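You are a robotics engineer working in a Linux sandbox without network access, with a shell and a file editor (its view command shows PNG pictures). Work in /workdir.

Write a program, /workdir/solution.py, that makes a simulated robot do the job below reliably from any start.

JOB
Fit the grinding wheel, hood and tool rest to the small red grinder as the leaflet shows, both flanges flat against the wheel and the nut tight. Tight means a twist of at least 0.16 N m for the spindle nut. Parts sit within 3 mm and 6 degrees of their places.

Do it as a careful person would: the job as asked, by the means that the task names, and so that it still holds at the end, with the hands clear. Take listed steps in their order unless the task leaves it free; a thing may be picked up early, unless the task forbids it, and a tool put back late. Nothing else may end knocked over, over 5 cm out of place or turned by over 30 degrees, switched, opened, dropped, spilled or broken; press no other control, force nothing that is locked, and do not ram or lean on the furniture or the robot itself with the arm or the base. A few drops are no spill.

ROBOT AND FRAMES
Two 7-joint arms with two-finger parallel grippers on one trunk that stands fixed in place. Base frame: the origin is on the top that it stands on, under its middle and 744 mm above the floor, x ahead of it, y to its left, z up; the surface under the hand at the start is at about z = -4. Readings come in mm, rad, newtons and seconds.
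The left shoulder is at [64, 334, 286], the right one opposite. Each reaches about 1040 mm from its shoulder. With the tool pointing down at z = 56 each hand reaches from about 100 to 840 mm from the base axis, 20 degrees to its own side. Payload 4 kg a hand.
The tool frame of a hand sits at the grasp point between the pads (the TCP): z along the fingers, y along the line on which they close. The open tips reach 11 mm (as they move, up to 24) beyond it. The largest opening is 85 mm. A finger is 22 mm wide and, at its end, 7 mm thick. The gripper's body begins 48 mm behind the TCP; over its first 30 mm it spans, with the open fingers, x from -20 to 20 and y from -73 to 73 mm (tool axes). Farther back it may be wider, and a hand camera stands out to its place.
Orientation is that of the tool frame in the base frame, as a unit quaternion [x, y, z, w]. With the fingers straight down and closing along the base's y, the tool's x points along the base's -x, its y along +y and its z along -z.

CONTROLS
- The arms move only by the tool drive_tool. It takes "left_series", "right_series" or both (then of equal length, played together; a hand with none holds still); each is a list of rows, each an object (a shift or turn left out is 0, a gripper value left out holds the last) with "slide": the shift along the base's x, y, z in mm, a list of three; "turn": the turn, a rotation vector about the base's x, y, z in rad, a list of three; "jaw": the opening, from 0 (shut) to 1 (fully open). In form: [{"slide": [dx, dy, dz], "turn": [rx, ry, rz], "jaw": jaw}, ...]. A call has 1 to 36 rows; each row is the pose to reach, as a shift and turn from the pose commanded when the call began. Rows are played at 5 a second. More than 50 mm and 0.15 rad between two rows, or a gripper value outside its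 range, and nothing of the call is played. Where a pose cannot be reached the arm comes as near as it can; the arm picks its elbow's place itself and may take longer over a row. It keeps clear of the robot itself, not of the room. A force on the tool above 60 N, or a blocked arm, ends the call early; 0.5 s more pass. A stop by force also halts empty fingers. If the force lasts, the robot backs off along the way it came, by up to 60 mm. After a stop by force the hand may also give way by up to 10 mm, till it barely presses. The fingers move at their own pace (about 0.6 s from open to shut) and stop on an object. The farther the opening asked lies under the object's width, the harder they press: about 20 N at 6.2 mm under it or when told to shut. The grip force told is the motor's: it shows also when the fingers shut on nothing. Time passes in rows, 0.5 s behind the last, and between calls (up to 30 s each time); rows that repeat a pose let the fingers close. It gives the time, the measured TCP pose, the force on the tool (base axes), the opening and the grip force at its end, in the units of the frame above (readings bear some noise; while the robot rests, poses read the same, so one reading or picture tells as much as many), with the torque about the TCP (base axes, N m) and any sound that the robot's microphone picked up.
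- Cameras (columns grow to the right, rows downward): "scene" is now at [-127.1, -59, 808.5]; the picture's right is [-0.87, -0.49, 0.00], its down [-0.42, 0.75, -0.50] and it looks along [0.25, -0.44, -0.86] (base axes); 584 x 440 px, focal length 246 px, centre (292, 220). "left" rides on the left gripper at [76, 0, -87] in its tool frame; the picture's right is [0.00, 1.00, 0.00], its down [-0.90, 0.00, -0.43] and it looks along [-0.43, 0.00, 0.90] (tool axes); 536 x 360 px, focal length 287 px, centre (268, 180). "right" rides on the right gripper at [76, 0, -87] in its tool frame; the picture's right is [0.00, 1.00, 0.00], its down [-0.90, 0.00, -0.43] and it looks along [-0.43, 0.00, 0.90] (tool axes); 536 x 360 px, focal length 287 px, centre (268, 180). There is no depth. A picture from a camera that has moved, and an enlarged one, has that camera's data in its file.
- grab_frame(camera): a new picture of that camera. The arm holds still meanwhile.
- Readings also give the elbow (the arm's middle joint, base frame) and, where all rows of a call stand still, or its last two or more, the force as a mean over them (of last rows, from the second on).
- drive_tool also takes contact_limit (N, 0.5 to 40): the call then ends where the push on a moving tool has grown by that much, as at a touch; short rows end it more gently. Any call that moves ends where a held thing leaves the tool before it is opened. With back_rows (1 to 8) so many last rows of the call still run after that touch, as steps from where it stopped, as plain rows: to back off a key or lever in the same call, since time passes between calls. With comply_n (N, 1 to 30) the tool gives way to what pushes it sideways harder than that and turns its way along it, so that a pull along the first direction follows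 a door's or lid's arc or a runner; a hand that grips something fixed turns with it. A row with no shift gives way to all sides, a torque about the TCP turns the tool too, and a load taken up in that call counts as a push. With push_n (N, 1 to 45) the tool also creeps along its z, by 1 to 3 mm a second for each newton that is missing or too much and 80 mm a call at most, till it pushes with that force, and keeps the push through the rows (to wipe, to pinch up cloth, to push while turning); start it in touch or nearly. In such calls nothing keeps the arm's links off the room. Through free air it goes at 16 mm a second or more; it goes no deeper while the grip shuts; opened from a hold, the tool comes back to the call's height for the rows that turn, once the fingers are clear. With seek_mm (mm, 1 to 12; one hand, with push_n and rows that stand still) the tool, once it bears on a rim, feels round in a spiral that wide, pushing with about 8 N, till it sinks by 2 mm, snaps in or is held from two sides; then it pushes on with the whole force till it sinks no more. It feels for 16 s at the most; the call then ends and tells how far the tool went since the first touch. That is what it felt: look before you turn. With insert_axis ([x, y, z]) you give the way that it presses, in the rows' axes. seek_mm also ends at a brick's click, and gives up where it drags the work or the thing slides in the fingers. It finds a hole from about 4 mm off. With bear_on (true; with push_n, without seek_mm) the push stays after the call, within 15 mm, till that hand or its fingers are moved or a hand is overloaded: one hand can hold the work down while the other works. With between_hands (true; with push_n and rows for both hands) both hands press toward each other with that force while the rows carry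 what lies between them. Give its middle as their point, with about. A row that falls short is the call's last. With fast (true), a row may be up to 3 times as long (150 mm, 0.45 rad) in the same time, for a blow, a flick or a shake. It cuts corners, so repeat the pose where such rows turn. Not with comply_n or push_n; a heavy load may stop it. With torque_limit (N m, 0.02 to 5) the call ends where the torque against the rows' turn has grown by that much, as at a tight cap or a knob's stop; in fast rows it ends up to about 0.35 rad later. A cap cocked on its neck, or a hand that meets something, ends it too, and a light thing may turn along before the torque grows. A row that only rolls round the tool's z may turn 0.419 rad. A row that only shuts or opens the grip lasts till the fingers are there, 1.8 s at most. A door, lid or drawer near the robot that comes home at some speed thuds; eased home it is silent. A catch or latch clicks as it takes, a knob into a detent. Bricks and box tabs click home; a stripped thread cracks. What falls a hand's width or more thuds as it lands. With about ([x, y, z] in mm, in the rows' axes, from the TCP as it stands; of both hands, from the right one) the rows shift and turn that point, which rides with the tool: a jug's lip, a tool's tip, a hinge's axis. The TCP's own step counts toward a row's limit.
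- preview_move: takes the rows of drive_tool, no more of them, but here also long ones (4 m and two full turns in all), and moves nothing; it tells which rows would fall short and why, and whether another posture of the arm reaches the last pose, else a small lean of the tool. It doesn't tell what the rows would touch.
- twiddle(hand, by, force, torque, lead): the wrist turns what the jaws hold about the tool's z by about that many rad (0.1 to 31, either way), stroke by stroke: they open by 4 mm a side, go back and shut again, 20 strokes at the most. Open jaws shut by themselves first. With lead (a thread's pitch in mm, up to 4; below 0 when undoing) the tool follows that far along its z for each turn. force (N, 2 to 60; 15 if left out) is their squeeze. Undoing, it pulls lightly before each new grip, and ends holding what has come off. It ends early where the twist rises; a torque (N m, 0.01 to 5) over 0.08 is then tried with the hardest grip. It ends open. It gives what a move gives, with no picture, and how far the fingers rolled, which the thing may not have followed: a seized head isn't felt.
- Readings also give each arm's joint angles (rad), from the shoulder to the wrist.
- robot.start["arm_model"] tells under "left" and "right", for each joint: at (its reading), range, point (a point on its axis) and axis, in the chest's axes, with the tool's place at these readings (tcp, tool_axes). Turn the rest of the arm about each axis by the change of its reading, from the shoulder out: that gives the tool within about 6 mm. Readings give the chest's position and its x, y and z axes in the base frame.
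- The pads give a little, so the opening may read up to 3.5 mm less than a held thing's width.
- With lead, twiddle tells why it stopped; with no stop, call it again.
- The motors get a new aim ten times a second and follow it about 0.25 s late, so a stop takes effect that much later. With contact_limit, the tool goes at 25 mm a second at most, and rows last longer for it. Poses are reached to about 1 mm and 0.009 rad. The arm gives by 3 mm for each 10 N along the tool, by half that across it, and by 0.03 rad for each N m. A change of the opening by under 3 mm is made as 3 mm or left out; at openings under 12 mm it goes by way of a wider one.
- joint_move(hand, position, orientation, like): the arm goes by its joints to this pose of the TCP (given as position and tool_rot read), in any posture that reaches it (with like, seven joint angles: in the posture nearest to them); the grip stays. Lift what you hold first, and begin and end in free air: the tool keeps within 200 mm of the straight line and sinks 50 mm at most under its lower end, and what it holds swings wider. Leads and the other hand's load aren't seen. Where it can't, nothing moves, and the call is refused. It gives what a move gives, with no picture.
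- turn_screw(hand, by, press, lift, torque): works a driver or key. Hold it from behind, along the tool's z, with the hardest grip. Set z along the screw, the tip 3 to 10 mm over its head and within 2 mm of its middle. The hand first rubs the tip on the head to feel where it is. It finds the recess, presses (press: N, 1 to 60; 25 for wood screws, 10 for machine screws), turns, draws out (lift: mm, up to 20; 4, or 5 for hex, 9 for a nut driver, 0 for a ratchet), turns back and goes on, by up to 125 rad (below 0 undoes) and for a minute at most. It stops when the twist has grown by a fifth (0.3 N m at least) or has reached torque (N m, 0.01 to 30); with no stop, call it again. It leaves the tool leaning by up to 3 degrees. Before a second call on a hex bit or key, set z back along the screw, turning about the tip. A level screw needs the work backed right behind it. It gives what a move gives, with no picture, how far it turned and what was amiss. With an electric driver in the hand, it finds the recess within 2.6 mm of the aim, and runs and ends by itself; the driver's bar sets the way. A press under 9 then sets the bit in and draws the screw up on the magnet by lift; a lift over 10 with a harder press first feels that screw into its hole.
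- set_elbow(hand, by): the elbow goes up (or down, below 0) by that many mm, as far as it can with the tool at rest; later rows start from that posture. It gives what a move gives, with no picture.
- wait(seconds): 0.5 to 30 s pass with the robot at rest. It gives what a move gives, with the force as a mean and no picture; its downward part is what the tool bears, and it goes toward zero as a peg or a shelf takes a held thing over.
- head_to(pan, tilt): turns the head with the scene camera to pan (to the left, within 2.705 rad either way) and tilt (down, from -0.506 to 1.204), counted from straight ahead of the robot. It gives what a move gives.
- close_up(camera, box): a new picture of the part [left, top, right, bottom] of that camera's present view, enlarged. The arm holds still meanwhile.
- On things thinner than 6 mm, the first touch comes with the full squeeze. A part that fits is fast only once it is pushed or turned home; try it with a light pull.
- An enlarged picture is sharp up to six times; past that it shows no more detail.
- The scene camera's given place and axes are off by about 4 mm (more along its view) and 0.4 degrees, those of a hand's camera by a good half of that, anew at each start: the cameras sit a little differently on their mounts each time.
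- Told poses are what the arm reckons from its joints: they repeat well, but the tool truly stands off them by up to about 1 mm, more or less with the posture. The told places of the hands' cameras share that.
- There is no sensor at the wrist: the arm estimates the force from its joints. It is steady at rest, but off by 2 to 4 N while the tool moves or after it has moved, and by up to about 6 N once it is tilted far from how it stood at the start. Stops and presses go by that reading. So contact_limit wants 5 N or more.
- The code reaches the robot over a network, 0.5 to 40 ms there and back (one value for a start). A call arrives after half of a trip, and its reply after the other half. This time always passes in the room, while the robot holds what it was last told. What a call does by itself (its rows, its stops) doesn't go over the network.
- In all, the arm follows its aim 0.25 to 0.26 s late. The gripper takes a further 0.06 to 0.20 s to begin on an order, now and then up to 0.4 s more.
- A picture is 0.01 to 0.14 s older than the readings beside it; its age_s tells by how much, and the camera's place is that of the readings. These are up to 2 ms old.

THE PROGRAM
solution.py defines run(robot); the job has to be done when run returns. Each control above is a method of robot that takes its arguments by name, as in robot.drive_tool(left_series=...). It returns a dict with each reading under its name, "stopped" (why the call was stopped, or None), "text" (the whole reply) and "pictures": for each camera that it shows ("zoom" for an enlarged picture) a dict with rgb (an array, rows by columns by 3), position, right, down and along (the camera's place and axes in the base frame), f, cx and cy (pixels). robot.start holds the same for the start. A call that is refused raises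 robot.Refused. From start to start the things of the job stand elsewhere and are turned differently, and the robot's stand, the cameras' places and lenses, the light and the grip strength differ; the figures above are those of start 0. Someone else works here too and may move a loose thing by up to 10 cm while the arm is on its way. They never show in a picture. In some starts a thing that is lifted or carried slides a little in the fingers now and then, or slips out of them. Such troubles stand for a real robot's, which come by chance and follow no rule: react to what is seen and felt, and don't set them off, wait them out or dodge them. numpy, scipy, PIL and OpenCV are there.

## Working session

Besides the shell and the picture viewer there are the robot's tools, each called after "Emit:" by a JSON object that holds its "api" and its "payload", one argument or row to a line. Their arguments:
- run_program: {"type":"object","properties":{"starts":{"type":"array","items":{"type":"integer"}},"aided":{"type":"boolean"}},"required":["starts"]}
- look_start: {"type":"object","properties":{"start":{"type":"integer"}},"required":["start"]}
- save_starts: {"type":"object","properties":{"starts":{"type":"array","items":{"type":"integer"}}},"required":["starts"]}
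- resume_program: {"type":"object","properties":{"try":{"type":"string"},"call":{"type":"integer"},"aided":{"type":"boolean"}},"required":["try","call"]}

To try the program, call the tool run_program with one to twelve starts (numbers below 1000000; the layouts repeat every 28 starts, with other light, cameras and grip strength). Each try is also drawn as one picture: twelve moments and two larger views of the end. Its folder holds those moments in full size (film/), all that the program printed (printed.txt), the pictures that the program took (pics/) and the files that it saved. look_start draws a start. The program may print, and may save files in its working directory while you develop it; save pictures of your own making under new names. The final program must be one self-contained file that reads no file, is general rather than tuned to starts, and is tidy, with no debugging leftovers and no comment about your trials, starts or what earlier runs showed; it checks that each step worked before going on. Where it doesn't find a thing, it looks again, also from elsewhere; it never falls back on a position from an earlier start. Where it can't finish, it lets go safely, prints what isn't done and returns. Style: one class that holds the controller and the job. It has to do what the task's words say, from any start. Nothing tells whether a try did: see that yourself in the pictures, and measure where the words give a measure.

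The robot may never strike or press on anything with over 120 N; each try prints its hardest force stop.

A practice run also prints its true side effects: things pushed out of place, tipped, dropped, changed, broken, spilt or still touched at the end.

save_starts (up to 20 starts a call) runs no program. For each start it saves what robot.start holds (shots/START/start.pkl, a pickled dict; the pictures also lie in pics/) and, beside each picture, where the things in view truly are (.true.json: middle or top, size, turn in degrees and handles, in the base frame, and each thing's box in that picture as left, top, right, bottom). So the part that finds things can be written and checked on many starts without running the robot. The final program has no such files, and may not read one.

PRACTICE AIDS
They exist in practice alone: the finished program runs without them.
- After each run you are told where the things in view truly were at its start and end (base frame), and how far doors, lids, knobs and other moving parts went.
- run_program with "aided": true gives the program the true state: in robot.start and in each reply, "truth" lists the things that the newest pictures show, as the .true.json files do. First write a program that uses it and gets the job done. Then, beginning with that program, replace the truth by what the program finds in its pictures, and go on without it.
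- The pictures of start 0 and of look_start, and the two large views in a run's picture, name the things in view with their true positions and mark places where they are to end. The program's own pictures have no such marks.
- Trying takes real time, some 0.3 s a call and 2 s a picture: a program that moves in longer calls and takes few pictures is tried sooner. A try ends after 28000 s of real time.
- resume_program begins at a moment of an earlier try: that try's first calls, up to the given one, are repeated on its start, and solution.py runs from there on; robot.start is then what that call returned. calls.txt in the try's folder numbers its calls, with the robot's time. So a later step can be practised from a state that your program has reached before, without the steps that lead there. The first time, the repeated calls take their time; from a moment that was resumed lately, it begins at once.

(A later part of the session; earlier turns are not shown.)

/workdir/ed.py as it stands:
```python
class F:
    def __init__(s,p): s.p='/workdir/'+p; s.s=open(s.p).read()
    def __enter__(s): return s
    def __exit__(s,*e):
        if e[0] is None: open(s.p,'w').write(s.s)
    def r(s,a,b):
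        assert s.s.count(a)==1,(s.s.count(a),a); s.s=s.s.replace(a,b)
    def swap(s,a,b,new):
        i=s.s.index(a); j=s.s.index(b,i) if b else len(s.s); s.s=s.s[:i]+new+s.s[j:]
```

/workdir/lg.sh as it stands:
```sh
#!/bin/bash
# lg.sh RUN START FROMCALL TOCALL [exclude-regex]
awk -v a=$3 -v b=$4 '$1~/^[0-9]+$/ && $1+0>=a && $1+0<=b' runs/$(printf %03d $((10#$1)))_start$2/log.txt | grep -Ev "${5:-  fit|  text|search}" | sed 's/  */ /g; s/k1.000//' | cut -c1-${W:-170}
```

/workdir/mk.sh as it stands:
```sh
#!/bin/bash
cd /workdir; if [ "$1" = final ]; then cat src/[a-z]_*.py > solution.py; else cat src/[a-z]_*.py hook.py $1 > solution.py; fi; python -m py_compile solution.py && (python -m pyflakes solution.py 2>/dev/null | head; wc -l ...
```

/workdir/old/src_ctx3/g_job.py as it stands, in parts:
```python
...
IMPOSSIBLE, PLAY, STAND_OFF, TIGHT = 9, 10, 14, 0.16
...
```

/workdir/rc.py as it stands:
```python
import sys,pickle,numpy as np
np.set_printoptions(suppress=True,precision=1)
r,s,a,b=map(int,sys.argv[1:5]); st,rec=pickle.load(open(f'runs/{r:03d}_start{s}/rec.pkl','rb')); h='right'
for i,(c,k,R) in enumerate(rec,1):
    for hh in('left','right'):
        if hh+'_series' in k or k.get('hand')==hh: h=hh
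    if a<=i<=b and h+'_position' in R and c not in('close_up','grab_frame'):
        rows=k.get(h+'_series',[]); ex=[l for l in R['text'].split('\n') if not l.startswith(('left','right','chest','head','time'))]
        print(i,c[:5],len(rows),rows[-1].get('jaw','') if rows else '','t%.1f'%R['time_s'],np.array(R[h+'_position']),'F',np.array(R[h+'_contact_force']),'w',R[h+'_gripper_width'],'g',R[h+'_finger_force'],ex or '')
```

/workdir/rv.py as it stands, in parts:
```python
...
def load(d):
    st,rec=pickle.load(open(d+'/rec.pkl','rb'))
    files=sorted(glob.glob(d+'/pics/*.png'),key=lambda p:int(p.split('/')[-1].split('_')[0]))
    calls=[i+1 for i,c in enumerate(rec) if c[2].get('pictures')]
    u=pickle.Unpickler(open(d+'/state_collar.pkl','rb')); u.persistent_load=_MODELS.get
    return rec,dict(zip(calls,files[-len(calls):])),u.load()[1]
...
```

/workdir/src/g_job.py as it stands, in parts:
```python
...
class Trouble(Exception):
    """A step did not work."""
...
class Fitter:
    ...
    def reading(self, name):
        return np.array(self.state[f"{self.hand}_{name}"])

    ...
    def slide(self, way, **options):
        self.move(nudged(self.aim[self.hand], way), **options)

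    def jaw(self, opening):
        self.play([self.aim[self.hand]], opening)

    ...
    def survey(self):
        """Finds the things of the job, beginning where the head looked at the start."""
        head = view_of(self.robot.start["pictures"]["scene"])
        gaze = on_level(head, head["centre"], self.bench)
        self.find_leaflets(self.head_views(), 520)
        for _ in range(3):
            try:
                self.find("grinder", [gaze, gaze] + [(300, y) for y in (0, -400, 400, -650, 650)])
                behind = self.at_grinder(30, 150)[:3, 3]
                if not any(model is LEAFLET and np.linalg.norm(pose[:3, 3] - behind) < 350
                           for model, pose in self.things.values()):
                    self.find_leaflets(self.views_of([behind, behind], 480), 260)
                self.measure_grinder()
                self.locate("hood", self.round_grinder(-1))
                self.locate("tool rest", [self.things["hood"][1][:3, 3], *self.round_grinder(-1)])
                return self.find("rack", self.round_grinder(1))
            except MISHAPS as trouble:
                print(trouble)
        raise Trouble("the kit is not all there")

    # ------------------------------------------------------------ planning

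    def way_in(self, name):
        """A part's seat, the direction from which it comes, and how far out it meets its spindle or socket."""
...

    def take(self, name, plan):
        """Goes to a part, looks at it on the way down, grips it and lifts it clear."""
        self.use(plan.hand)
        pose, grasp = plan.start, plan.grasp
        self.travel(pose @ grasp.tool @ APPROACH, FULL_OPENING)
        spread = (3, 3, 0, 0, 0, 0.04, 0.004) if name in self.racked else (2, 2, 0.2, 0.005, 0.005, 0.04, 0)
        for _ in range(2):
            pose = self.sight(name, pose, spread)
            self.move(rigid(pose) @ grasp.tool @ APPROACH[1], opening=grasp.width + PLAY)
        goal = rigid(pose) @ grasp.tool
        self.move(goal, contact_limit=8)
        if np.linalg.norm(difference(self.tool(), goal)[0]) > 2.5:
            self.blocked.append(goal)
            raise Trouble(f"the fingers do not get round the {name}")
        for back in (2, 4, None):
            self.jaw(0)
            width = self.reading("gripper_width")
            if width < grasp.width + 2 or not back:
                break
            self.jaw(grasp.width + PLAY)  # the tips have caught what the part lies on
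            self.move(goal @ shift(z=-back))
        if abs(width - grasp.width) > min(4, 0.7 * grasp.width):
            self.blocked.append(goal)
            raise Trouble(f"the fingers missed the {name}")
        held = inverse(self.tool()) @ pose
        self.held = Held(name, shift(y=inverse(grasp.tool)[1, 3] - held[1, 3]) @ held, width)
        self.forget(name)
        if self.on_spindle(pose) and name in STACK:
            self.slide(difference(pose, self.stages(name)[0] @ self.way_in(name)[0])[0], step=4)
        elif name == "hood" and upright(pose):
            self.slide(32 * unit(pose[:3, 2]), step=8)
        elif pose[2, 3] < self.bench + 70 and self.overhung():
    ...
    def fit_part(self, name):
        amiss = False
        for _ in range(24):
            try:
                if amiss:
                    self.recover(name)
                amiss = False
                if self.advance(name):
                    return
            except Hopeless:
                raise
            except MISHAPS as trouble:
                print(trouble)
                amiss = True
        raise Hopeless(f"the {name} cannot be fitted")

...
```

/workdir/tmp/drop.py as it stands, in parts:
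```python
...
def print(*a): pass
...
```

```bash
cd /workdir && python - <<'EOF'
from ed import F
with F('src/g_job.py') as f:
    f.swap('''        for back in (2, 4, None):''','''            raise Trouble(f"the fingers missed''','''        width = self.grip(grasp.width)
        if abs(width - grasp.width) > min(4, 0.7 * grasp.width):
''')
    f.r('''    def take(self, name, plan):''','''    def grip(self, width):
        """Shuts the fingers on a part of this width, and anew a little higher where they catch what it lies in."""
        self.jaw(0)
        for _ in range(3):
            if self.reading("gripper_width") > width + 1.5:
                self.jaw(width + PLAY)
                self.slide(1.5 * Z)
                self.jaw(0)
        return self.reading("gripper_width")

    def take(self, name, plan):''')
    f.r('''        amiss = False
        for _ in range(24):''','''        amiss, troubles = False, set()
        for _ in range(24):''')
    f.r('''                print(trouble)
                amiss = True
''','''                print(trouble)
                if str(trouble) in troubles:  # what goes wrong twice is tried from another side
                    self.blocked.append(self.aim[self.hand])
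                troubles.add(str(trouble))
                amiss = True
''')
EOF
sed -n '/def thumb_nut/,/return drag/p' src/g_job.py; ./mk.sh
```

```text
    def thumb_nut(self, stroke, press):
        """Presses one pad of the open hand on the nut's rim, harder than a weak grip can, and draws it along.
        Returns the twist that the nut bears, in N m."""
        radius = PARTS["nut"].radius * self.size
        aside, sink = FULL_OPENING / 2 - radius - 2, tip_reach(2 * radius) - tip_reach(FULL_OPENING) + 3
        options = [(pose @ shift(0, side * aside, sink), side * pose[:3, 1]) for pose in stroke[:6] for side in (-1, 1)]
        costs = self.effort([[pose] for pose, _ in options], [FULL_OPENING], ["nut"])[HANDS.index(self.hand)]
        pose, onto = options[np.argmin(costs + [abs(onto[2]) for _, onto in options])]
        along = np.cross(self.way_in("nut")[1], onto)
        pose = nudged(pose, -6 * along)
        self.jaw(FULL_OPENING)
        self.move(pose, GENTLE)
        idle = self.reading("contact_force")
        for depth in range(6, 24, 2):
            self.move(nudged(pose, depth * onto), step=3)
            if (idle - self.reading("contact_force")) @ onto > press:
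                break
        self.slide(15 * along, step=2)
        drag = (idle - self.reading("contact_force")) @ along
        self.slide(-depth * onto, step=3)
        self.move(stroke[0], GENTLE)
        return drag * radius / 1000
1910 solution.py
```

Emit:
{"api": "run_program", "payload": {
  "starts": [74,135,77,76,88,89],
  "aided": true
}}

```text
start 74: the program ran to its end; ended at 1223 s after 848 calls; force stops 0; side effects: none; picture: runs/058_start74/film.png
truly, at the start (base frame, mm): spacer collar middle [209.0, 54.0, 18.0], turned 3.0 degrees; wheel flange middle [211.0, 13.0, 30.0], turned -177.0 degrees; grinding wheel middle [222.0, -178.0, 67.0], turned 3.0 degrees; wheel flange middle [217.0, -84.0, 30.0], turned 3.0 degrees; tool rest middle [328.0, 469.0, 26.0], turned -129.0 degrees; wheel hood middle [132.0, 542.0, 67.0], turned -104.0 degrees; spindle nut middle [219.0, -125.0, 23.0], turned 3.0 degrees; leaflet middle [493.0, 175.0, 131.0], turned -97.0 degrees; burnt clutch shoe middle [367.0, 656.0, 8.0], turned -87.0 degrees; burnt clutch shoe middle [373.0, 730.0, 14.0], turned -4.0 degrees; wheel rack middle [216.0, -67.0, 13.0], turned -87.0 degrees; relined clutch shoe middle [223.0, 664.0, 7.0], turned -98.0 degrees; peg holder middle [177.0, 476.0, 14.0], turned -104.0 degrees
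truly, at the end (base frame, mm): spacer collar middle [230.0, 150.0, 94.0], turned 174.0 degrees; grinding wheel middle [228.0, 126.0, 93.0], turned -4.0 degrees; wheel flange middle [227.0, 113.0, 94.0], turned -2.0 degrees; tool rest middle [149.0, 131.0, 70.0], turned -94.0 degrees; wheel hood middle [248.0, 124.0, 101.0], turned -94.0 degrees; spindle nut middle [226.0, 102.0, 95.0], turned -4.0 degrees; leaflet middle [493.0, 175.0, 131.0], turned -97.0 degrees; wheel rack middle [222.0, -68.0, 13.0], turned -87.0 degrees
the collar has slipped
the outer flange has slipped
the outer flange is not where it should be
the outer flange has slipped
the outer flange has slipped
the fingers do not get round the outer flange
joint_move was refused: it found no way there; nothing moved
joint_move was refused: it found no way there; nothing moved
joint_move was refused: it found no way there; nothing moved
joint_move was refused: it found no way there; nothing moved
the outer flange cannot be put down
the outer flange has slipped
the outer flange has slipped
joint_move was refused: it found no way there; nothing moved

start 135: the program ran to its end; ended at 1001 s after 667 calls; force stops 0; side effects: none; picture: runs/058_start135/film.png
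truly, at the start (base frame, mm): spacer collar middle [269.0, -480.0, 14.0], turned 0.0 degrees; wheel flange middle [268.0, -520.0, 26.0], turned 180.0 degrees; reducing bush middle [268.0, -565.0, 13.0], turned 0.0 degrees; grinding wheel middle [267.0, -708.0, 63.0], turned 0.0 degrees; wheel flange middle [268.0, -615.0, 26.0], turned 0.0 degrees; tool rest middle [218.0, -100.0, 32.0], turned 49.0 degrees; wheel hood middle [145.0, -42.0, 62.0], turned -86.0 degrees; spindle nut middle [268.0, -655.0, 20.0], turned 0.0 degrees; burnt clutch shoe middle [420.0, 104.0, 5.0], turned -89.0 degrees; burnt clutch shoe middle [428.0, 179.0, 5.0], turned -96.0 degrees; wheel rack middle [268.0, -599.0, 10.0], turned -90.0 degrees; leaflet middle [528.0, -344.0, 130.0], turned -85.0 degrees; relined clutch shoe middle [436.0, 252.0, 4.0], turned -109.0 degrees; relined clutch shoe middle [276.0, 118.0, 4.0], turned -100.0 degrees
truly, at the end (base frame, mm): spacer collar middle [264.0, -395.0, 89.0], turned -6.0 degrees; wheel flange middle [261.0, -431.0, 89.0], turned -5.0 degrees; reducing bush middle [262.0, -418.0, 89.0], turned -6.0 degrees; grinding wheel middle [262.0, -418.0, 88.0], turned -6.0 degrees; wheel flange middle [263.0, -406.0, 89.0], turned 174.0 degrees; tool rest middle [185.0, -411.0, 65.0], turned -96.0 degrees; wheel hood middle [281.0, -420.0, 96.0], turned -96.0 degrees; spindle nut middle [259.0, -442.0, 89.0], turned 174.0 degrees; leaflet middle [528.0, -344.0, 130.0], turned -85.0 degrees; wheel rack middle [268.0, -599.0, 10.0], turned -90.0 degrees; peg holder middle [206.0, -90.0, 10.0], turned -86.0 degrees
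the inner flange has slipped
the inner flange has slipped
the outer flange is not where it should be

start 77: the program ran to its end; ended at 744 s after 517 calls; force stops 0; side effects: none; picture: runs/058_start77/film.png
truly, at the start (base frame, mm): spacer collar middle [125.0, 1.0, 12.0], turned 27.0 degrees; wheel flange middle [144.0, -36.0, 24.0], turned -153.0 degrees; reducing bush middle [165.0, -77.0, 10.0], turned 27.0 degrees; grinding wheel middle [231.0, -207.0, 61.0], turned 27.0 degrees; wheel flange middle [188.0, -123.0, 24.0], turned 27.0 degrees; tool rest middle [368.0, 430.0, 20.0], turned -74.0 degrees; wheel hood middle [160.0, 532.0, 61.0], turned -71.0 degrees; spindle nut middle [207.0, -160.0, 17.0], turned 27.0 degrees; leaflet middle [604.0, 111.0, 130.0], turned -96.0 degrees; peg holder middle [234.0, 501.0, 8.0], turned -71.0 degrees; relined clutch shoe middle [281.0, 668.0, 1.0], turned -96.0 degrees; burnt clutch shoe middle [425.0, 660.0, 1.0], turned 95.0 degrees; relined clutch shoe middle [284.0, 743.0, 1.0], turned -87.0 degrees; burnt clutch shoe middle [429.0, 738.0, 1.0], turned -92.0 degrees; wheel rack middle [180.0, -108.0, 7.0], turned -63.0 degrees
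truly, at the end (base frame, mm): spacer collar middle [299.0, 154.0, 88.0], turned -3.0 degrees; grinding wheel middle [298.0, 129.0, 88.0], turned -3.0 degrees; wheel flange middle [297.0, 117.0, 88.0], turned -3.0 degrees; tool rest middle [219.0, 133.0, 64.0], turned -92.0 degrees; wheel hood middle [318.0, 128.0, 95.0], turned -92.0 degrees; spindle nut middle [297.0, 105.0, 89.0], turned 178.0 degrees; wheel rack middle [181.0, -107.0, 7.0], turned -63.0 degrees; leaflet middle [604.0, 111.0, 130.0], turned -96.0 degrees
the hood has slipped

start 76: the program ran to its end; ended at 2160 s after 1605 calls; force stops 0; side effects: none; picture: runs/058_start76/film.png
truly, at the start (base frame, mm): spacer collar middle [555.0, -459.0, 14.0], turned 46.0 degrees; wheel flange middle [584.0, -488.0, 26.0], turned -134.0 degrees; reducing bush middle [616.0, -519.0, 12.0], turned 46.0 degrees; grinding wheel middle [719.0, -619.0, 62.0], turned 46.0 degrees; wheel flange middle [652.0, -554.0, 26.0], turned 46.0 degrees; tool rest middle [369.0, -161.0, 22.0], turned -83.0 degrees; wheel hood middle [129.0, -163.0, 62.0], turned -35.0 degrees; spindle nut middle [681.0, -583.0, 19.0], turned 46.0 degrees; burnt clutch shoe middle [252.0, 70.0, 3.0], turned -45.0 degrees; peg holder middle [205.0, -145.0, 10.0], turned -35.0 degrees; relined clutch shoe middle [140.0, -21.0, 3.0], turned -56.0 degrees; burnt clutch shoe middle [207.0, 128.0, 10.0], turned 38.0 degrees; relined clutch shoe middle [93.0, 38.0, 3.0], turned -47.0 degrees
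truly, at the end (base frame, mm): spacer collar middle [488.0, -397.0, 89.0], turned 38.0 degrees; wheel flange middle [495.0, -406.0, 89.0], turned -142.0 degrees; reducing bush middle [503.0, -416.0, 88.0], turned 38.0 degrees; grinding wheel middle [503.0, -416.0, 88.0], turned -142.0 degrees; wheel flange middle [511.0, -426.0, 88.0], turned 38.0 degrees; tool rest middle [442.0, -464.0, 65.0], turned -52.0 degrees; wheel hood middle [519.0, -404.0, 95.0], turned -52.0 degrees; spindle nut middle [518.0, -435.0, 89.0], turned -142.0 degrees; wheel rack middle [640.0, -542.0, 9.0], turned -44.0 degrees; leaflet middle [771.0, -284.0, 118.0], turned -39.0 degrees

start 88: the program ran to its end; ended at 721 s after 510 calls; force stops 0; side effects: none; picture: runs/058_start88/film.png
truly, at the start (base frame, mm): spacer collar middle [168.0, 2.0, 22.0], turned 28.0 degrees; wheel flange middle [189.0, -37.0, 34.0], turned -152.0 degrees; reducing bush middle [212.0, -80.0, 20.0], turned 28.0 degrees; grinding wheel middle [284.0, -215.0, 74.0], turned 28.0 degrees; wheel flange middle [237.0, -127.0, 34.0], turned 28.0 degrees; tool rest middle [310.0, 497.0, 30.0], turned -51.0 degrees; wheel hood middle [359.0, 450.0, 74.0], turned -89.0 degrees; spindle nut middle [258.0, -165.0, 27.0], turned 28.0 degrees; leaflet middle [527.0, 67.0, 142.0], turned -81.0 degrees; peg holder middle [423.0, 394.0, 17.0], turned -89.0 degrees; burnt clutch shoe middle [385.0, 661.0, 10.0], turned -82.0 degrees; wheel rack middle [229.0, -111.0, 16.0], turned -62.0 degrees
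truly, at the end (base frame, mm): spacer collar middle [288.0, 141.0, 102.0], turned 1.0 degrees; grinding wheel middle [288.0, 116.0, 101.0], turned 1.0 degrees; wheel flange middle [288.0, 102.0, 102.0], turned 1.0 degrees; tool rest middle [205.0, 114.0, 76.0], turned -89.0 degrees; wheel hood middle [309.0, 116.0, 110.0], turned -89.0 degrees; spindle nut middle [289.0, 90.0, 103.0], turned -179.0 degrees; leaflet middle [527.0, 67.0, 142.0], turned -81.0 degrees; wheel rack middle [229.0, -111.0, 16.0], turned -62.0 degrees; peg holder middle [423.0, 394.0, 17.0], turned -89.0 degrees

start 89: the program ran to its end; ended at 819 s after 570 calls; force stops 0; side effects: none; picture: runs/058_start89/film.png
truly, at the start (base frame, mm): spacer collar middle [111.0, -740.0, 17.0], turned 13.0 degrees; wheel flange middle [121.0, -780.0, 29.0], turned -167.0 degrees; grinding wheel middle [164.0, -966.0, 66.0], turned 13.0 degrees; wheel flange middle [143.0, -874.0, 29.0], turned 13.0 degrees; tool rest middle [227.0, -299.0, 25.0], turned -89.0 degrees; wheel hood middle [358.0, -194.0, 66.0], turned -81.0 degrees; spindle nut middle [152.0, -914.0, 22.0], turned 13.0 degrees; burnt clutch shoe middle [375.0, -69.0, 6.0], turned -80.0 degrees; burnt clutch shoe middle [371.0, 6.0, 6.0], turned -87.0 degrees; leaflet middle [498.0, -657.0, 122.0], turned -108.0 degrees; relined clutch shoe middle [231.0, -79.0, 6.0], turned -91.0 degrees; relined clutch shoe middle [368.0, 79.0, 6.0], turned -100.0 degrees; relined clutch shoe middle [226.0, -4.0, 6.0], turned -82.0 degrees; peg holder middle [424.0, -238.0, 13.0], turned -81.0 degrees; knurled nut middle [373.0, 151.0, 3.0], turned -87.0 degrees
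truly, at the end (base frame, mm): spacer collar middle [298.0, -588.0, 93.0], turned 3.0 degrees; wheel flange middle [299.0, -600.0, 93.0], turned -177.0 degrees; grinding wheel middle [300.0, -612.0, 92.0], turned 3.0 degrees; tool rest middle [221.0, -617.0, 69.0], turned -87.0 degrees; wheel hood middle [320.0, -612.0, 100.0], turned -87.0 degrees; spindle nut middle [301.0, -636.0, 93.0], turned -177.0 degrees; leaflet middle [498.0, -657.0, 122.0], turned -108.0 degrees; wheel rack middle [139.0, -858.0, 12.0], turned -77.0 degrees
```

```bash
cd /workdir && grep THUMB runs/058*/log.txt | sed 's/  */ /g; s/runs.058_start//; s/.log.txt//' | awk -F'[][]' '{print $1, "["$4"]", "["$(NF-7)"]", "["$(NF-5)"]"}'; W=170 ./lg.sh 58 74 80 112 "  text|search|travel|jm|fit" | grep -A5 "PLAN collar"| head -6
```

```text
135: 605 908 THUMB 0.24 press 27  [0 1 1] [ -7 -32 5] [ -9 -28 -11]
74: 779 1118 THUMB 0.24 press 27  [-2 0 2] [ 0 30 -2] [ 4 29 15]
76: 471 684 THUMB 0.18 press 27  [-1 -2 -2] [-7 25 -5] [ 1 22 9]
76: 547 785 THUMB 0.18 press 27  [-1 -2 0] [-7 29 -5] [ 1 26 10]
76: 586 835 THUMB 0.18 press 30  [ 0 -1 -1] [-5 30 -6] [ 1 28 11]
76: 625 886 THUMB 0.21 press 33  [ 0 -3 -1] [-7 32 -5] [ 2 28 12]
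76: 676 957 THUMB 0.20 press 27  [ 0 -3 -2] [-5 27 -5] [ 2 26 10]
76: 727 1030 THUMB 0.20 press 27  [-1 -2 -2] [-8 29 -6] [ 1 25 11]
76: 790 1109 THUMB 0.18 press 27  [-2 -2 -1] [-8 29 -4] [ 0 23 10]
76: 853 1189 THUMB 0.19 press 27  [-1 -2 -2] [-6 28 -5] [ 2 25 10]
76: 892 1239 THUMB 0.19 press 30  [-2 -2 -1] [-10 32 -5] [-1 28 12]
76: 931 1289 THUMB 0.22 press 33  [ 0 -3 -1] [-6 31 -5] [ 0 28 13]
76: 994 1369 THUMB 0.20 press 27  [-1 -2 -1] [-7 29 -3] [ 0 25 12]
76:1032 1417 THUMB 0.17 press 30  [-2 -3 -1] [-8 28 -4] [ 0 25 10]
76:1071 1465 THUMB 0.22 press 33  [-1 -2 -2] [-9 32 -5] [-1 28 12]
76:1110 1515 THUMB 0.19 press 36  [-2 -1 -1] [-10 33 -5] [-2 29 12]
76:1172 1592 THUMB 0.17 press 27  [-1 -1 -1] [-6 26 -4] [ 1 23 10]
76:1211 1642 THUMB 0.18 press 30  [-1 -2 -1] [-7 31 -4] [-1 30 11]
76:1274 1723 THUMB 0.18 press 27  [ 0 -1 -1] [-7 29 -4] [ 0 26 11]
76:1301 1764 THUMB 0.20 press 30  [-2 -1 -1] [-10 33 -5] [-2 27 12]
76:1363 1841 THUMB 0.19 press 27  [-2 -1 -1] [-7 26 -5] [ 0 23 11]
76:1402 1891 THUMB 0.19 press 30  [-1 -1 0] [-9 33 -5] [-1 29 12]
76:1441 1942 THUMB 0.21 press 33  [-2 -1 -1] [-10 33 -5] [-1 29 12]
76:1504 2025 THUMB 0.20 press 27  [-2 -2 -2] [-9 29 -4] [-1 26 12]
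76:1543 2074 THUMB 0.23 press 30  [-2 -2 -2] [-10 32 -6] [-2 28 12]
77: 429 621 THUMB 0.24 press 27  [0 0 0] [ 5 29 -3] [ 9 29 13]
88: 450 637 THUMB 0.24 press 27  [ 0 -1 0] [ 1 -30 6] [ -7 -27 -11]
89: 469 665 THUMB 0.22 press 27  [1 1 0] [-5 31 -5] [ 5 27 13]
89: 507 714 THUMB 0.25 press 30  [0 1 0] [-1 33 -2] [ 4 29 15]
 93 128 PLAN collar left final w22 c0.9 tips [ 5.2 0. -4. ] z [-0.2 -0. -1. ] x [ 1. 0. -0.2] tilts 11 11
 98 140 sight collar [210.1 53.7 17.4] y-87.4 t0.0 k0.969 ERR [ 1.1 -0.3 -0.6] true [209.0, 54.0, 18.0] yaw 3.0 tilt 90
 100 141 sight collar [209.4 54.9 17.4] y-87.4 t0.0 k0.973 ERR [ 0.4 0.9 -0.6] true [209.0, 54.0, 18.0] yaw 3.0 tilt 90
```

```bash
cd /workdir; grep -E "OFF nut|THUMB" runs/058_start76/log.txt | awk '{if($3=="THUMB") printf "T "; else printf "%s ", $5}'; echo; grep "sight nut" runs/058_start76/log.txt | tail -22 | sed 's/  */ /g' | cut -c1-120 | head -12; python - <<'EOF'
import pickle
st,rec=pickle.load(open('/workdir/runs/058_start76/rec.pkl','rb'))
print([t for t in rec[1100][2].get('truth',[]) if 'spindle nut' in t['name']])
EOF
python rc.py 58 76 1098 1112
```

```text
10.1 9.3 8.4 7.0 7.0 5.1 5.6 4.0 4.3 2.0 2.0 0.8 1.3 1.5 T 3.1 2.0 1.1 T 0.8 T 2.8 T 1.3 2.6 T 1.1 1.6 T 1.5 1.8 T 1.0 1.0 T 1.3 T 1.6 T 1.1 1.4 T 1.4 T 1.7 T 1.9 T 1.3 1.4 T 1.3 T 0.9 2.0 T 1.4 T 1.2 1.1 T 1.2 T 1.4 T 1.3 1.6 T 1.4 T 1.3 
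 840 1170 sight nut [ 517.7 -435. 88.9] y-52.0 t0.3 k0.952 ERR [-0.3 0. -0.1] true [518.0, -435.0, 89.0] yaw -142.0 tilt
 878 1220 sight nut [ 517.4 -435.2 88.8] y-52.2 t0.3 k0.952 ERR [-0.6 -0.2 -0.2] true [518.0, -435.0, 89.0] yaw -142.0 t
 917 1270 sight nut [ 517.6 -435.9 88.6] y-51.9 t0.1 k0.952 ERR [-0.4 -0.9 -0.4] true [518.0, -435.0, 89.0] yaw -142.0 t
 956 1319 sight nut [ 517.5 -434.9 88.9] y-51.8 t0.5 k0.952 ERR [-0.5 0.1 -0.1] true [518.0, -435.0, 89.0] yaw -142.0 ti
 981 1350 sight nut [ 517.5 -435.4 88.7] y-51.9 t0.1 k0.952 ERR [-0.5 -0.4 -0.3] true [518.0, -435.0, 89.0] yaw -142.0 t
1019 1398 sight nut [ 517.5 -435.5 88.7] y-52.1 t0.3 k0.952 ERR [-0.5 -0.5 -0.3] true [518.0, -435.0, 89.0] yaw -142.0 t
1057 1446 sight nut [ 517.3 -435.7 88.7] y-52.3 t0.0 k0.952 ERR [-0.7 -0.7 -0.3] true [518.0, -435.0, 89.0] yaw -142.0 t
1096 1496 sight nut [ 517.6 -436.2 88.5] y-51.8 t0.0 k0.952 ERR [-0.4 -1.2 -0.5] true [518.0, -435.0, 89.0] yaw -142.0 t
1135 1545 sight nut [ 517.3 -435. 88.8] y-51.9 t0.3 k0.952 ERR [-0.7 -0. -0.2] true [518.0, -435.0, 89.0] yaw -142.0 til
1160 1574 sight nut [ 517.6 -435.6 88.7] y-51.7 t0.1 k0.952 ERR [-0.4 -0.6 -0.3] true [518.0, -435.0, 89.0] yaw -142.0 t
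1197 1623 sight nut [ 517.6 -435.4 88.8] y-51.8 t0.2 k0.952 ERR [-0.4 -0.4 -0.2] true [518.0, -435.0, 89.0] yaw -142.0 t
1236 1673 sight nut [ 517.7 -434.5 88.8] y-51.4 t0.3 k0.952 ERR [-0.3 0.5 -0.2] true [518.0, -435.0, 89.0] yaw -142.0 ti
[{'name': 'spindle nut', 'centre': [518.0, -435.0, 89.0], 'size': [32.0, 32.0, 12.0], 'yaw': -142.0, 'tilt': 90, 'foot_top_z': [67.0, 111.0]}]
1098 drive 14  t1500.2 [ 544.  -426.7   83.7] F [0.1 1.9 1.2] w 84.7 g 0.0 
1099 drive 3  t1501.3 [ 545.6 -426.5   83.6] F [-5.4 -1.3  4.5] w 85.1 g 0.8 
1100 drive 1  t1502.0 [ 545.7 -426.5   83.4] F [-8.2 -2.8  4.2] w 85.5 g 1.1 
1101 drive 1  t1502.8 [ 545.8 -426.5   83.2] F [-12.   -4.4   5.2] w 85.5 g 0.7 
1102 drive 1  t1503.5 [ 545.8 -426.6   83.1] F [-15.7  -5.7   6.1] w 85.5 g 1.1 
1103 drive 1  t1504.2 [ 545.8 -426.6   83. ] F [-19.3  -7.1   6.9] w 85.5 g 0.5 
1104 drive 1  t1505.0 [ 545.8 -426.7   82.9] F [-21.1  -9.2   7.5] w 85.5 g 1.4 
1105 drive 1  t1505.7 [ 545.9 -426.7   82.7] F [-24.3 -10.7   8.2] w 85.5 g 1.4 
1106 drive 1  t1506.4 [ 545.9 -426.7   82.6] F [-26.9 -11.1   9.1] w 85.5 g 1.2 
1107 drive 1  t1507.1 [ 545.9 -426.8   82.5] F [-30.4 -12.6  10.3] w 85.5 g 1.5 
1108 drive 8  t1509.3 [ 546.1 -426.8   87.2] F [-26.4 -15.2  -8.5] w 85.5 g 1.1 
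1109 drive 8  t1511.4 [ 545.8 -427.    99.2] F [-0.1  3.   0.7] w 84.7 g 0.0 
1110 drive 14  t1514.7 [ 521.4 -449.1  103.7] F [2.7 3.  0.4] w 84.7 g 0.1 
1111 drive 1 0.0 t1516.5 [ 519.3 -451.4  102.4] F [-0.5  1.3  0. ] w 32.6 g 20.7 
1112 drive 4  t1517.9 [ 525.2 -445.8  106.4] F [-0.1 -1.3  0.1] w 32.6 g 20.9 
```

```bash
cd /workdir && python rc.py 58 74 101 110; grep -E "PLAN outer|!!|note outer" runs/058_start74/log.txt | sed 's/  */ /g; s/k[01]\.[0-9]*//' | cut -c1-175
```

```text
101 drive 1 0.38013575739219885 t142.0 [210.8  36.4  80.7] F [ 0.4  1.4 -2.2] w 32.9 g 0.0 
102 drive 2  t144.3 [209.9  45.   36.5] F [-0.2  0.9 -1.2] w 32.9 g 0.0 
103 drive 1 0.0 t145.2 [209.5  45.   36.7] F [-1.6  0.  -0.8] w 25.5 g 22.6 
104 drive 1 0.38013575739219885 t146.6 [209.4  44.9  36.7] F [-0.6  1.1 -1.7] w 32.6 g 0.1 
105 drive 1  t147.3 [210.1  44.4  37.9] F [ 0.8  0.7 -1.8] w 32.6 g 0.1 
106 drive 1 0.0 t148.3 [210.1  44.4  37.9] F [ 1.   0.7 -1.9] w 22.6 g 22.8 
107 drive 5  t149.8 [210.   45.3  70.7] F [-0.4  1.6 -0.4] w 22.6 g 22.6 
108 drive 1  t150.7 [209.7  44.9  70.2] F [-0.1  1.7 -0.9] w 22.6 g 22.8 
109 set_e 0  t151.7 [209.6  44.9  70.3] F [ 1.   0.6 -1.4] w 0.0 g 17.1 
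110 drive 4  t152.2 [210.4  46.   73.5] F [ 0.7  0.4 -2. ] w 0.0 g 16.9 ['stopped in row 1 (left hand): the held thing left the tool; the commanded pose is now the measured one']
 110 152 !! travel the collar has slipped 
 241 329 PLAN outer flange left final w47 c1.0 tips [ 9.4 0. -7.8] z [-0.2 -0. -1. ] x [ 1. 0. -0.2] tilts 11 11
 255 348 !! travel the outer flange has slipped 
 272 369 note outer flange [229.8 35.3 16.4] y-165.8 t85.0  ERR [ 2.6 0.2 -3. ] true [227.0, 35.0, 17.0] yaw -10.0 tilt 173
 272 369 PLAN outer flange left REGRASP [ 73.1 -149.6 20.8] y-135.0 t0.0  w47 c1.5 tips [-2.7 0. -7.9] z [ 0.7 0. -0.7] x [-0.7 0. -0.7] tilts 42 46
 291 409 PLAN outer flange left final w47 c1.0 tips [ 9.4 0. -7.8] z [-0.2 -0. -1. ] x [ 1. 0. -0.2] tilts 14 11
 296 417 !! sight the outer flange is not where it should be 
 312 436 note outer flange [ 43.9 -170.9 3.9] y40.6 t88.4  ERR [ 0. 0.1 -0.5] true [44.0, -171.0, 2.0] yaw -60.0 tilt 180
 312 436 PLAN outer flange left REGRASP [ 78.4 -122.6 20.8] y-135.0 t0.0  w47 c1.5 tips [-2.7 0. -7.9] z [ 0.7 0. -0.7] x [-0.7 0. -0.7] tilts 42 46
 326 462 !! travel the outer flange has slipped 
 327 463 !! travel the outer flange has slipped 
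 344 490 note outer flange [ 76.6 -228.5 2.9] y3.9 t89.8  ERR [ 0.7 -1.5 -1.5] true [76.0, -227.0, 2.0] yaw -35.0 tilt 180
 344 490 PLAN outer flange left REGRASP [ 78.4 -122.6 20.8] y-135.0 t0.0  w47 c2.0 tips [-8.1 0. -7.7] z [ 0.5 0. -0.9] x [-0.9 0. -0.5] tilts 56 32
 353 502 !! take the fingers do not get round the outer flange 
 368 524 note outer flange [ 76.8 -228.7 2.6] y-0.0 t90.0  ERR [ 0.9 -1.7 -1.8] true [76.0, -227.0, 2.0] yaw -35.0 tilt 180
 368 524 PLAN outer flange left REGRASP [ -25.5 -135.1 20.8] y180.0 t0.0  w47 c2.0 tips [-6.3 0. -7.9] z [ 0.7 0. -0.7] x [-0.7 0. -0.7] tilts 43 46
 383 556 !! call joint_move was refused: it found no way there; nothing moved 
 387 560 !! call joint_move was refused: it found no way there; nothing moved 
 391 563 !! call joint_move was refused: it found no way there; nothing moved 
 395 566 !! call joint_move was refused: it found no way there; nothing moved 
 395 566 !! recover the outer flange cannot be put down 
 398 575 !! travel the outer flange has slipped 
 399 576 !! travel the outer flange has slipped 
 415 596 note outer flange [118.1 -86.2 5.6] y69.5 t89.0  ERR [-0.9 2.9 1.2] true [119.0, -89.0, 2.0] yaw 31.0 tilt 180
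 415 596 PLAN outer flange left REGRASP [ 74.3 -124.3 20.8] y0.0 t0.0  w47 c1.5 tips [-4.5 0. -7.7] z [ 0.5 0. -0.9] x [-0.9 0. -0.5] tilts 58 32
 431 633 !! call joint_move was refused: it found no way there; nothing moved 
 453 684 note outer flange [ 78.3 -131.9 18.8] y135.2 t3.4  ERR [ 0.6 -1.2 -2.2] true [76.0, -129.0, 21.0] yaw -134.0 tilt 90
 453 684 PLAN outer flange left REGRASP [ 75. -122.6 20.8] y-45.0 t0.0  w47 c0.0 tips [ 0. 0. -8.] z [ 0. -0. -1.] x [1. 0. 0.] tilts 17 0
 473 724 PLAN outer flange left final w47 c1.0 tips [ 9.4 0. -7.8] z [-0.2 -0. -1. ] x [ 1. 0. -0.2] tilts 11 11
 499 760 note outer flange [227.9 116.9 94.5] y-94.4 t0.0  ERR [0.7 2.5 0.5] true [227.0, 112.0, 94.0] yaw 170.0 tilt 90
```

```bash
cd /workdir && python rc.py 58 74 379 399 | cut -c1-210; python rc.py 58 74 427 436 | cut -c1-200; python - <<'EOF'
import pickle,numpy as np
np.set_printoptions(suppress=True,precision=2,linewidth=200)
st,rec=pickle.load(open('/workdir/runs/058_start74/rec.pkl','rb'))
for i in (383,387,391,395,431):
    R=rec[i-1][2]; print(i,R['left_joint angles'],R['left_elbow'],R['left_tool_rot'], np.array(rec[i-1][1]['left_series'][-1]['slide']), np.array(rec[i-1][1]['left_series'][-1]['turn']))
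st,rec=pickle.load(open('/workdir/runs/058_start76/rec.pkl','rb'))
for n in (1057,1096,1135,1236):
    print([rec[i-1][2]['right_position'] for i in (n-1,n,n+1)], rec[n-1][2]['pictures']['zoom'].get('age_s'))
EOF
```

```text
379 drive 5  t540.0 [  78.3 -220.9   56.8] F [ 0.1  1.  -2.7] w 46.2 g 22.6 
380 drive 2  t541.1 [  78.1 -220.6   76.1] F [ 0.6  0.  -2.1] w 46.2 g 22.7 
381 set_e 0  t545.5 [  78.1 -221.    76.6] F [ 0.8  1.6 -2.6] w 46.2 g 23.2 
382 drive 36  t553.2 [  20.5 -165.3   57.1] F [-0.2  1.8 -2.7] w 46.2 g 23.1 
383 drive 19  t556.1 [   5.7 -148.1   65.3] F [-0.1  0.9 -4.1] w 46.2 g 22.9 
384 drive 1  t557.0 [   6.  -148.2   66.8] F [ 0.   1.8 -4.1] w 46.2 g 22.7 
385 set_e 0  t557.8 [   6.  -148.1   67. ] F [ 0.   1.8 -4.1] w 46.2 g 22.6 
386 drive 36  t558.7 [  18.1 -148.7   67. ] F [-0.3  1.1 -4. ] w 46.2 g 22.9 
387 drive 7  t559.5 [  18.  -148.7   67.1] F [-0.3  1.1 -4. ] w 46.2 g 23.2 
388 drive 1  t560.4 [  18.  -148.7   67.1] F [-0.3  1.1 -4.1] w 46.2 g 22.6 
389 set_e 0  t561.2 [  18.  -148.7   67.1] F [-0.4  1.1 -4. ] w 46.2 g 22.9 
390 drive 36  t561.9 [  18.  -148.8   67.1] F [-0.3  1.1 -4. ] w 46.2 g 23.0 
391 drive 6  t562.6 [  18.1 -148.8   67.1] F [-0.3  1.1 -4. ] w 46.2 g 23.3 
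392 drive 1  t563.5 [  18.1 -148.8   67.1] F [-0.3  1.2 -4. ] w 46.2 g 22.8 
393 set_e 0  t564.4 [  18.  -148.8   67.1] F [-0.3  1.1 -4. ] w 46.2 g 22.5 
394 drive 36  t565.1 [  18.  -148.7   67.1] F [-0.3  1.2 -4.1] w 46.2 g 23.1 
395 drive 6  t565.8 [  18.  -148.8   67.1] F [-0.4  1.2 -4. ] w 46.2 g 23.3 
396 drive 11  t566.7 [  18.  -148.8   67.1] F [-0.4  1.2 -4.1] w 46.2 g 22.3 
397 set_e 0  t567.5 [  18.  -148.8   67.1] F [-0.4  1.2 -4. ] w 46.2 g 22.8 
398 drive 36  t574.7 [132.8 -98.   15.1] F [0.9 4.4 5.7] w 63.3 g 6.4 ['the left forearm leant on something, up to 18 N', 'stopped in row 32 (left hand): the held thing left the tool; the commanded pose is now 
399 drive 14  t575.9 [132.1 -97.6  53.3] F [ 0.2  2.1 -0.4] w 0.0 g 5.4 ['stopped in row 4 (left hand): the held thing left the tool; the commanded pose is now the measured one']
427 drive 5  t619.1 [126.5 -82.6  54.9] F [-0.9  1.6 -4.7] w 45.9 g 22.7 
428 drive 12  t622.2 [126.6 -82.1 208.6] F [ 0.1  1.9 -4.1] w 45.9 g 22.6 
429 set_e 0  t623.0 [126.7 -82.1 208.9] F [ 0.3  1.9 -3.9] w 45.9 g 23.5 
430 drive 36  t630.8 [173.8 -48.7 142.1] F [ 0.4  0.3 -2.5] w 45.9 g 22.6 
431 drive 15  t633.1 [127.3 -87.3 171. ] F [ 0.9  1.  -0.7] w 45.9 g 22.3 
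432 drive 1  t634.0 [127.3 -87.4 171.2] F [ 0.8  0.9 -0.9] w 45.9 g 22.8 
433 set_e 0  t634.8 [127.3 -87.4 171.2] F [ 0.8  0.9 -0.9] w 45.9 g 23.1 
434 drive 36  t642.5 [227.1 -72.8  96.1] F [ 1.2  1.2 -3.2] w 45.9 g 22.9 
435 drive 31  t649.2 [  90.1 -137.6   61.7] F [ 0.5  0.3 -1.8] w 45.9 g 22.9 
436 drive 1  t650.0 [  90.  -137.7   61.4] F [ 0.3  0.3 -1.8] w 45.9 g 23.1 
383 [1.787, 1.026, 0.897, 1.798, 1.747, -1.545, -3.056] [-10.1, -26.2, 498.8] [0.92, -0.154, -0.341, 0.113] [-23.78  30.98  19.2 ] [0.7  0.22 0.48]
387 [1.801, 1.061, 0.977, 1.805, 1.71, -1.613, -3.063] [-16.0, -32.0, 486.0] [0.923, -0.134, -0.34, 0.116] [-51.96   0.18   1.57] [0.03 0.05 0.01]
391 [1.801, 1.061, 0.977, 1.805, 1.71, -1.613, -3.063] [-16.0, -32.0, 486.0] [0.923, -0.134, -0.34, 0.116] [-47.72   0.01   1.38] [0.02 0.05 0.  ]
395 [1.801, 1.061, 0.977, 1.805, 1.71, -1.613, -3.063] [-16.0, -32.0, 486.0] [0.923, -0.134, -0.34, 0.116] [-47.74   0.02   1.38] [0.02 0.05 0.  ]
431 [2.119, 0.641, 0.761, 1.667, 3.063, -1.129, -1.583] [-67.0, 108.0, 620.8] [-0.092, 0.978, 0.077, 0.173] [-115.94  -76.38   67.36] [-0.12 -0.47 -0.43]Traceback (most recent call last):
  File "<stdin>", line 8, in <module>
KeyError: 'right_position'
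```

```bash
cd /workdir && python - <<'EOF'
import pickle,numpy as np,glob
np.set_printoptions(suppress=True,precision=1,linewidth=200)
n=0
for d in sorted(glob.glob('runs/04[3-9]*')+glob.glob('runs/05*')):
    try: st,rec=pickle.load(open(d+'/rec.pkl','rb'))
    except Exception: continue
    if not rec or len(rec)<300: continue
    n+=1
    for h in ('left','right'):
        last=None
        for i,(c,k,R) in enumerate(rec,1):
            j=R.get(h+'_joint angles')
            if j is None: continue
            if last is not None and (j[5]<0)!=(last[5]<0): print(d[5:],h,i,c,np.array(last),'->',np.array(j))
            last=j
    for i,(c,k,R) in enumerate(rec,1):
        if 'leant' in R['text']: print('   LEANT',d[5:],i,[l for l in R['text'].split('\n') if 'leant' in l])
print(n)
st,rec=pickle.load(open('runs/058_start76/rec.pkl','rb'))
for n in (1057,1096,1135,1236):
    print([rec[i-1][2].get('right_position') for i in (n-5,n-1,n+1)], rec[n-1][2]['pictures']['zoom'].get('age_s'), rec[n-1][2]['pictures']['zoom']['position'], rec[n-2][2]['right_joint angles'])
EOF
```

```text
047_start77 left 186 drive_tool [ 1.3  0.7  0.6  2.1  0.8  0.1 -0.4] -> [ 1.3  0.8  0.6  2.1  0.8 -0.  -0.4]
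047_start77 left 188 drive_tool [ 1.3  0.8  0.6  2.1  0.8 -0.  -0.4] -> [ 1.2  0.7  0.5  2.1  0.8  0.1 -0.4]
058_start74 left 371 drive_tool [1.8 0.6 0.  1.6 0.4 0.8 0.6] -> [ 0.4  0.8 -0.9  2.2 -0.1 -0.1  1.2]
058_start74 left 444 joint_move [ 1.8  1.2  1.3  1.2  2.1 -1.9 -3.1] -> [ 1.4  0.4 -0.1  1.2  0.1  1.5 -0.7]
   LEANT 058_start74 398 ['the left forearm leant on something, up to 18 N']
41
[[520.7, -448.2, 103.9], [520.7, -448.8, 103.9], [520.4, -448.9, 103.5]] 0.09 [ 546.9 -546.2  162.2] [-0.803, 0.717, -0.239, 1.806, -0.681, 0.801, 0.304]
[[521.2, -449.8, 104.2], [521.1, -449.3, 104.0], [521.0, -449.5, 103.7]] 0.102 [ 547.5 -546.5  162.2] [-0.791, 0.716, -0.22, 1.803, -0.689, 0.81, 0.311]
[[520.9, -449.9, 104.2], [521.6, -449.0, 104.5], [519.1, -451.5, 102.7]] 0.108 [ 547.8 -546.   162.7] [-0.782, 0.714, -0.211, 1.803, -0.696, 0.813, 0.316]
[[521.4, -449.4, 104.5], [522.1, -449.3, 104.6], [519.3, -452.0, 102.6]] 0.118 [ 549.1 -546.3  162.6] [-0.78, 0.716, -0.204, 1.798, -0.702, 0.822, 0.325]
```

```bash
cd /workdir && python - <<'EOF'
import pickle,numpy as np
np.set_printoptions(suppress=True,precision=1,linewidth=200)
st,rec=pickle.load(open('runs/058_start76/rec.pkl','rb'))
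idx=[i for i,(c,k,R) in enumerate(rec) if c=='close_up' and 260<i<1540]
for i in idx[::4]:
    print(i,np.array(rec[i-1][2]['right_position']),np.array(rec[i-3][2]['right_position']),np.array(rec[i-4][2]['right_position']),np.array(rec[i-4][2]['right_contact_force']),rec[i-4][2]['right_gripper_width'])
st,rec=pickle.load(open('runs/058_start74/rec.pkl','rb'))
for i in range(370,384):
    if 'left_joint angles' in rec[i-1][2]: print(i,rec[i-1][0][:5],np.array(rec[i-1][2]['left_joint angles']))
EOF
W=170 ./lg.sh 58 74 369 375 "fit|sight|text"
```

```text
266 [ 517.  -445.1  100.9] [ 528.9 -435.3  100.9] [ 516.4 -446.1  100.4] [1.3 0.1 1. ] 31.8
318 [ 516.8 -445.8  101.1] [ 529.  -435.5  100.9] [ 516.9 -446.3  100.5] [0.3 0.5 0.8] 32.6
370 [ 517.4 -445.8  100.4] [ 529.1 -436.2  100.5] [ 516.8 -446.2  100.4] [1.2 0.9 1. ] 31.8
458 [ 516.8 -445.3  100.5] [ 521.8 -441.4  102.8] [ 516.8 -445.9  100.3] [2.4 1.4 0.5] 31.8
571 [ 518.3 -446.1  101.4] [ 522.2 -441.4  103.2] [ 517.5 -446.6  100.5] [1.5 0.4 0.6] 31.8
688 [ 518.7 -447.   102.3] [ 530.1 -436.5  101.2] [ 517.9 -448.4  101.1] [1.8 0.2 0.3] 32.6
814 [ 518.9 -447.1  102.4] [ 523.3 -443.4  104.4] [ 517.7 -448.2  101.3] [ 0.1  0.9 -1.2] 32.6
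955 [ 519.5 -448.7  102.7] [ 524.1 -444.6  105.4] [ 518.5 -449.8  102.4] [ 0.2  0.6 -0.8] 32.6
1095 [ 521.1 -449.3  104. ] [ 524.8 -445.6  105.8] [ 519.1 -451.3  102.7] [-0.3 -0.7  1. ] 32.6
1235 [ 522.1 -449.3  104.6] [ 525.6 -446.4  106.1] [ 519.3 -452.   103.1] [-2.7 -0.1 -0.1] 32.6
1350 [ 522.  -451.   105.2] [ 526.3 -447.4  106.6] [ 519.7 -453.9  104.1] [-3.2 -1.2  0.5] 32.6
1490 [ 523.2 -451.6  106.2] [ 527.3 -448.9  109. ] [ 520.4 -455.   104.2] [-3.  -0.8 -0.1] 32.6
370 set_e [1.8 0.6 0.  1.6 0.4 0.8 0.6]
371 drive [ 0.4  0.8 -0.9  2.2 -0.1 -0.1  1.2]
372 drive [ 0.4  0.8 -0.9  2.2 -0.1 -0.1  1.2]
374 drive [ 0.6  1.  -0.8  2.1 -0.1 -0.2  1.2]
376 drive [ 0.6  1.  -0.8  2.1 -0.  -0.2  1.2]
377 drive [ 0.7  1.1 -0.8  2.  -0.1 -0.3  1.3]
378 drive [ 0.7  1.1 -0.8  2.  -0.1 -0.3  1.3]
379 drive [ 0.7  1.  -0.8  2.  -0.1 -0.2  1.3]
380 drive [ 0.7  1.  -0.8  2.  -0.2 -0.1  1.2]
381 set_e [ 1.2  0.7 -0.   2.1  1.2 -0.6 -0.4]
382 drive [ 1.3  0.8  0.1  1.8  2.  -0.9 -2.7]
383 drive [ 1.8  1.   0.9  1.8  1.7 -1.5 -3.1]
 372 532 travel left [ 119.2 -144.1 120. ] tilt 0.75 [-0.4 0.8 -0.9 2.2 -0.1 -0.1 1.2] plan [-1.6 0.7 0.7 2.2 -1.8 1. 2.6]
```

```bash
cd /workdir && python - <<'EOF'
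import pickle,numpy as np
from scipy.spatial.transform import Rotation as Ro
np.set_printoptions(suppress=True,precision=1,linewidth=200)
st,rec=pickle.load(open('runs/058_start76/rec.pkl','rb'))
a,b=458,1490
rows=[k['right_series'][-1] for c,k,R in rec[a:b] if c=='drive_tool']
S=np.array([r['slide'] for r in rows])
print('measured',np.array(rec[b-1][2]['right_position'])-rec[a-1][2]['right_position'],'sum',S.sum(0),'r1',S.round(1).sum(0),'r0',S.round(0).sum(0))
print('rot mrad',1000*(Ro.from_quat(rec[b-1][2]['right_tool_rot'])*Ro.from_quat(rec[a-1][2]['right_tool_rot']).inv()).as_rotvec())
p=np.array(rec[1094][2]['right_position'])
for i in range(1095,1136):
    c,k,R=rec[i]
    if c=='drive_tool':
        p=p+k['right_series'][-1]['slide']
        if np.linalg.norm(R['right_contact_force'])<6 and R['right_gripper_width']>40: print(i+1,np.array(R['right_position'])-p,end=' ')
EOF
```

```text
measured [ 6.4 -6.3  5.7] sum [0. 0. 0.] r1 [ 6.  -6.3  5.2] r0 [ 73. -31.  21.]
rot mrad [ 0.8  1.1 -4.3]
1097 [-0.1 -0.2 -0.3] 1098 [-0.4  0.2 -0.2] 1109 [ 0.6 -0.7  0.3] 1110 [ 0.3  0.2 -0.3] 1113 [-0.2 -0.1  0.8] 1114 [-0.2 -0.4  0.5] 1117 [ 0.  -0.7  0.5] 1118 [0.4 0.2 0.3] 1121 [ 0.6 -0.6  0.1] 1122 [0.1 0.4 0.2] 1125 [ 0.  -0.5  0.3] 1126 [ 0.3 -0.2 -0.2] 1129 [-0.2 -0.3  0.3] 1130 [-0.2 -0.6  0.2] 1133 [ 0.  -0.4  0.5] 1134 [0.5 0.3 0.5] 
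```

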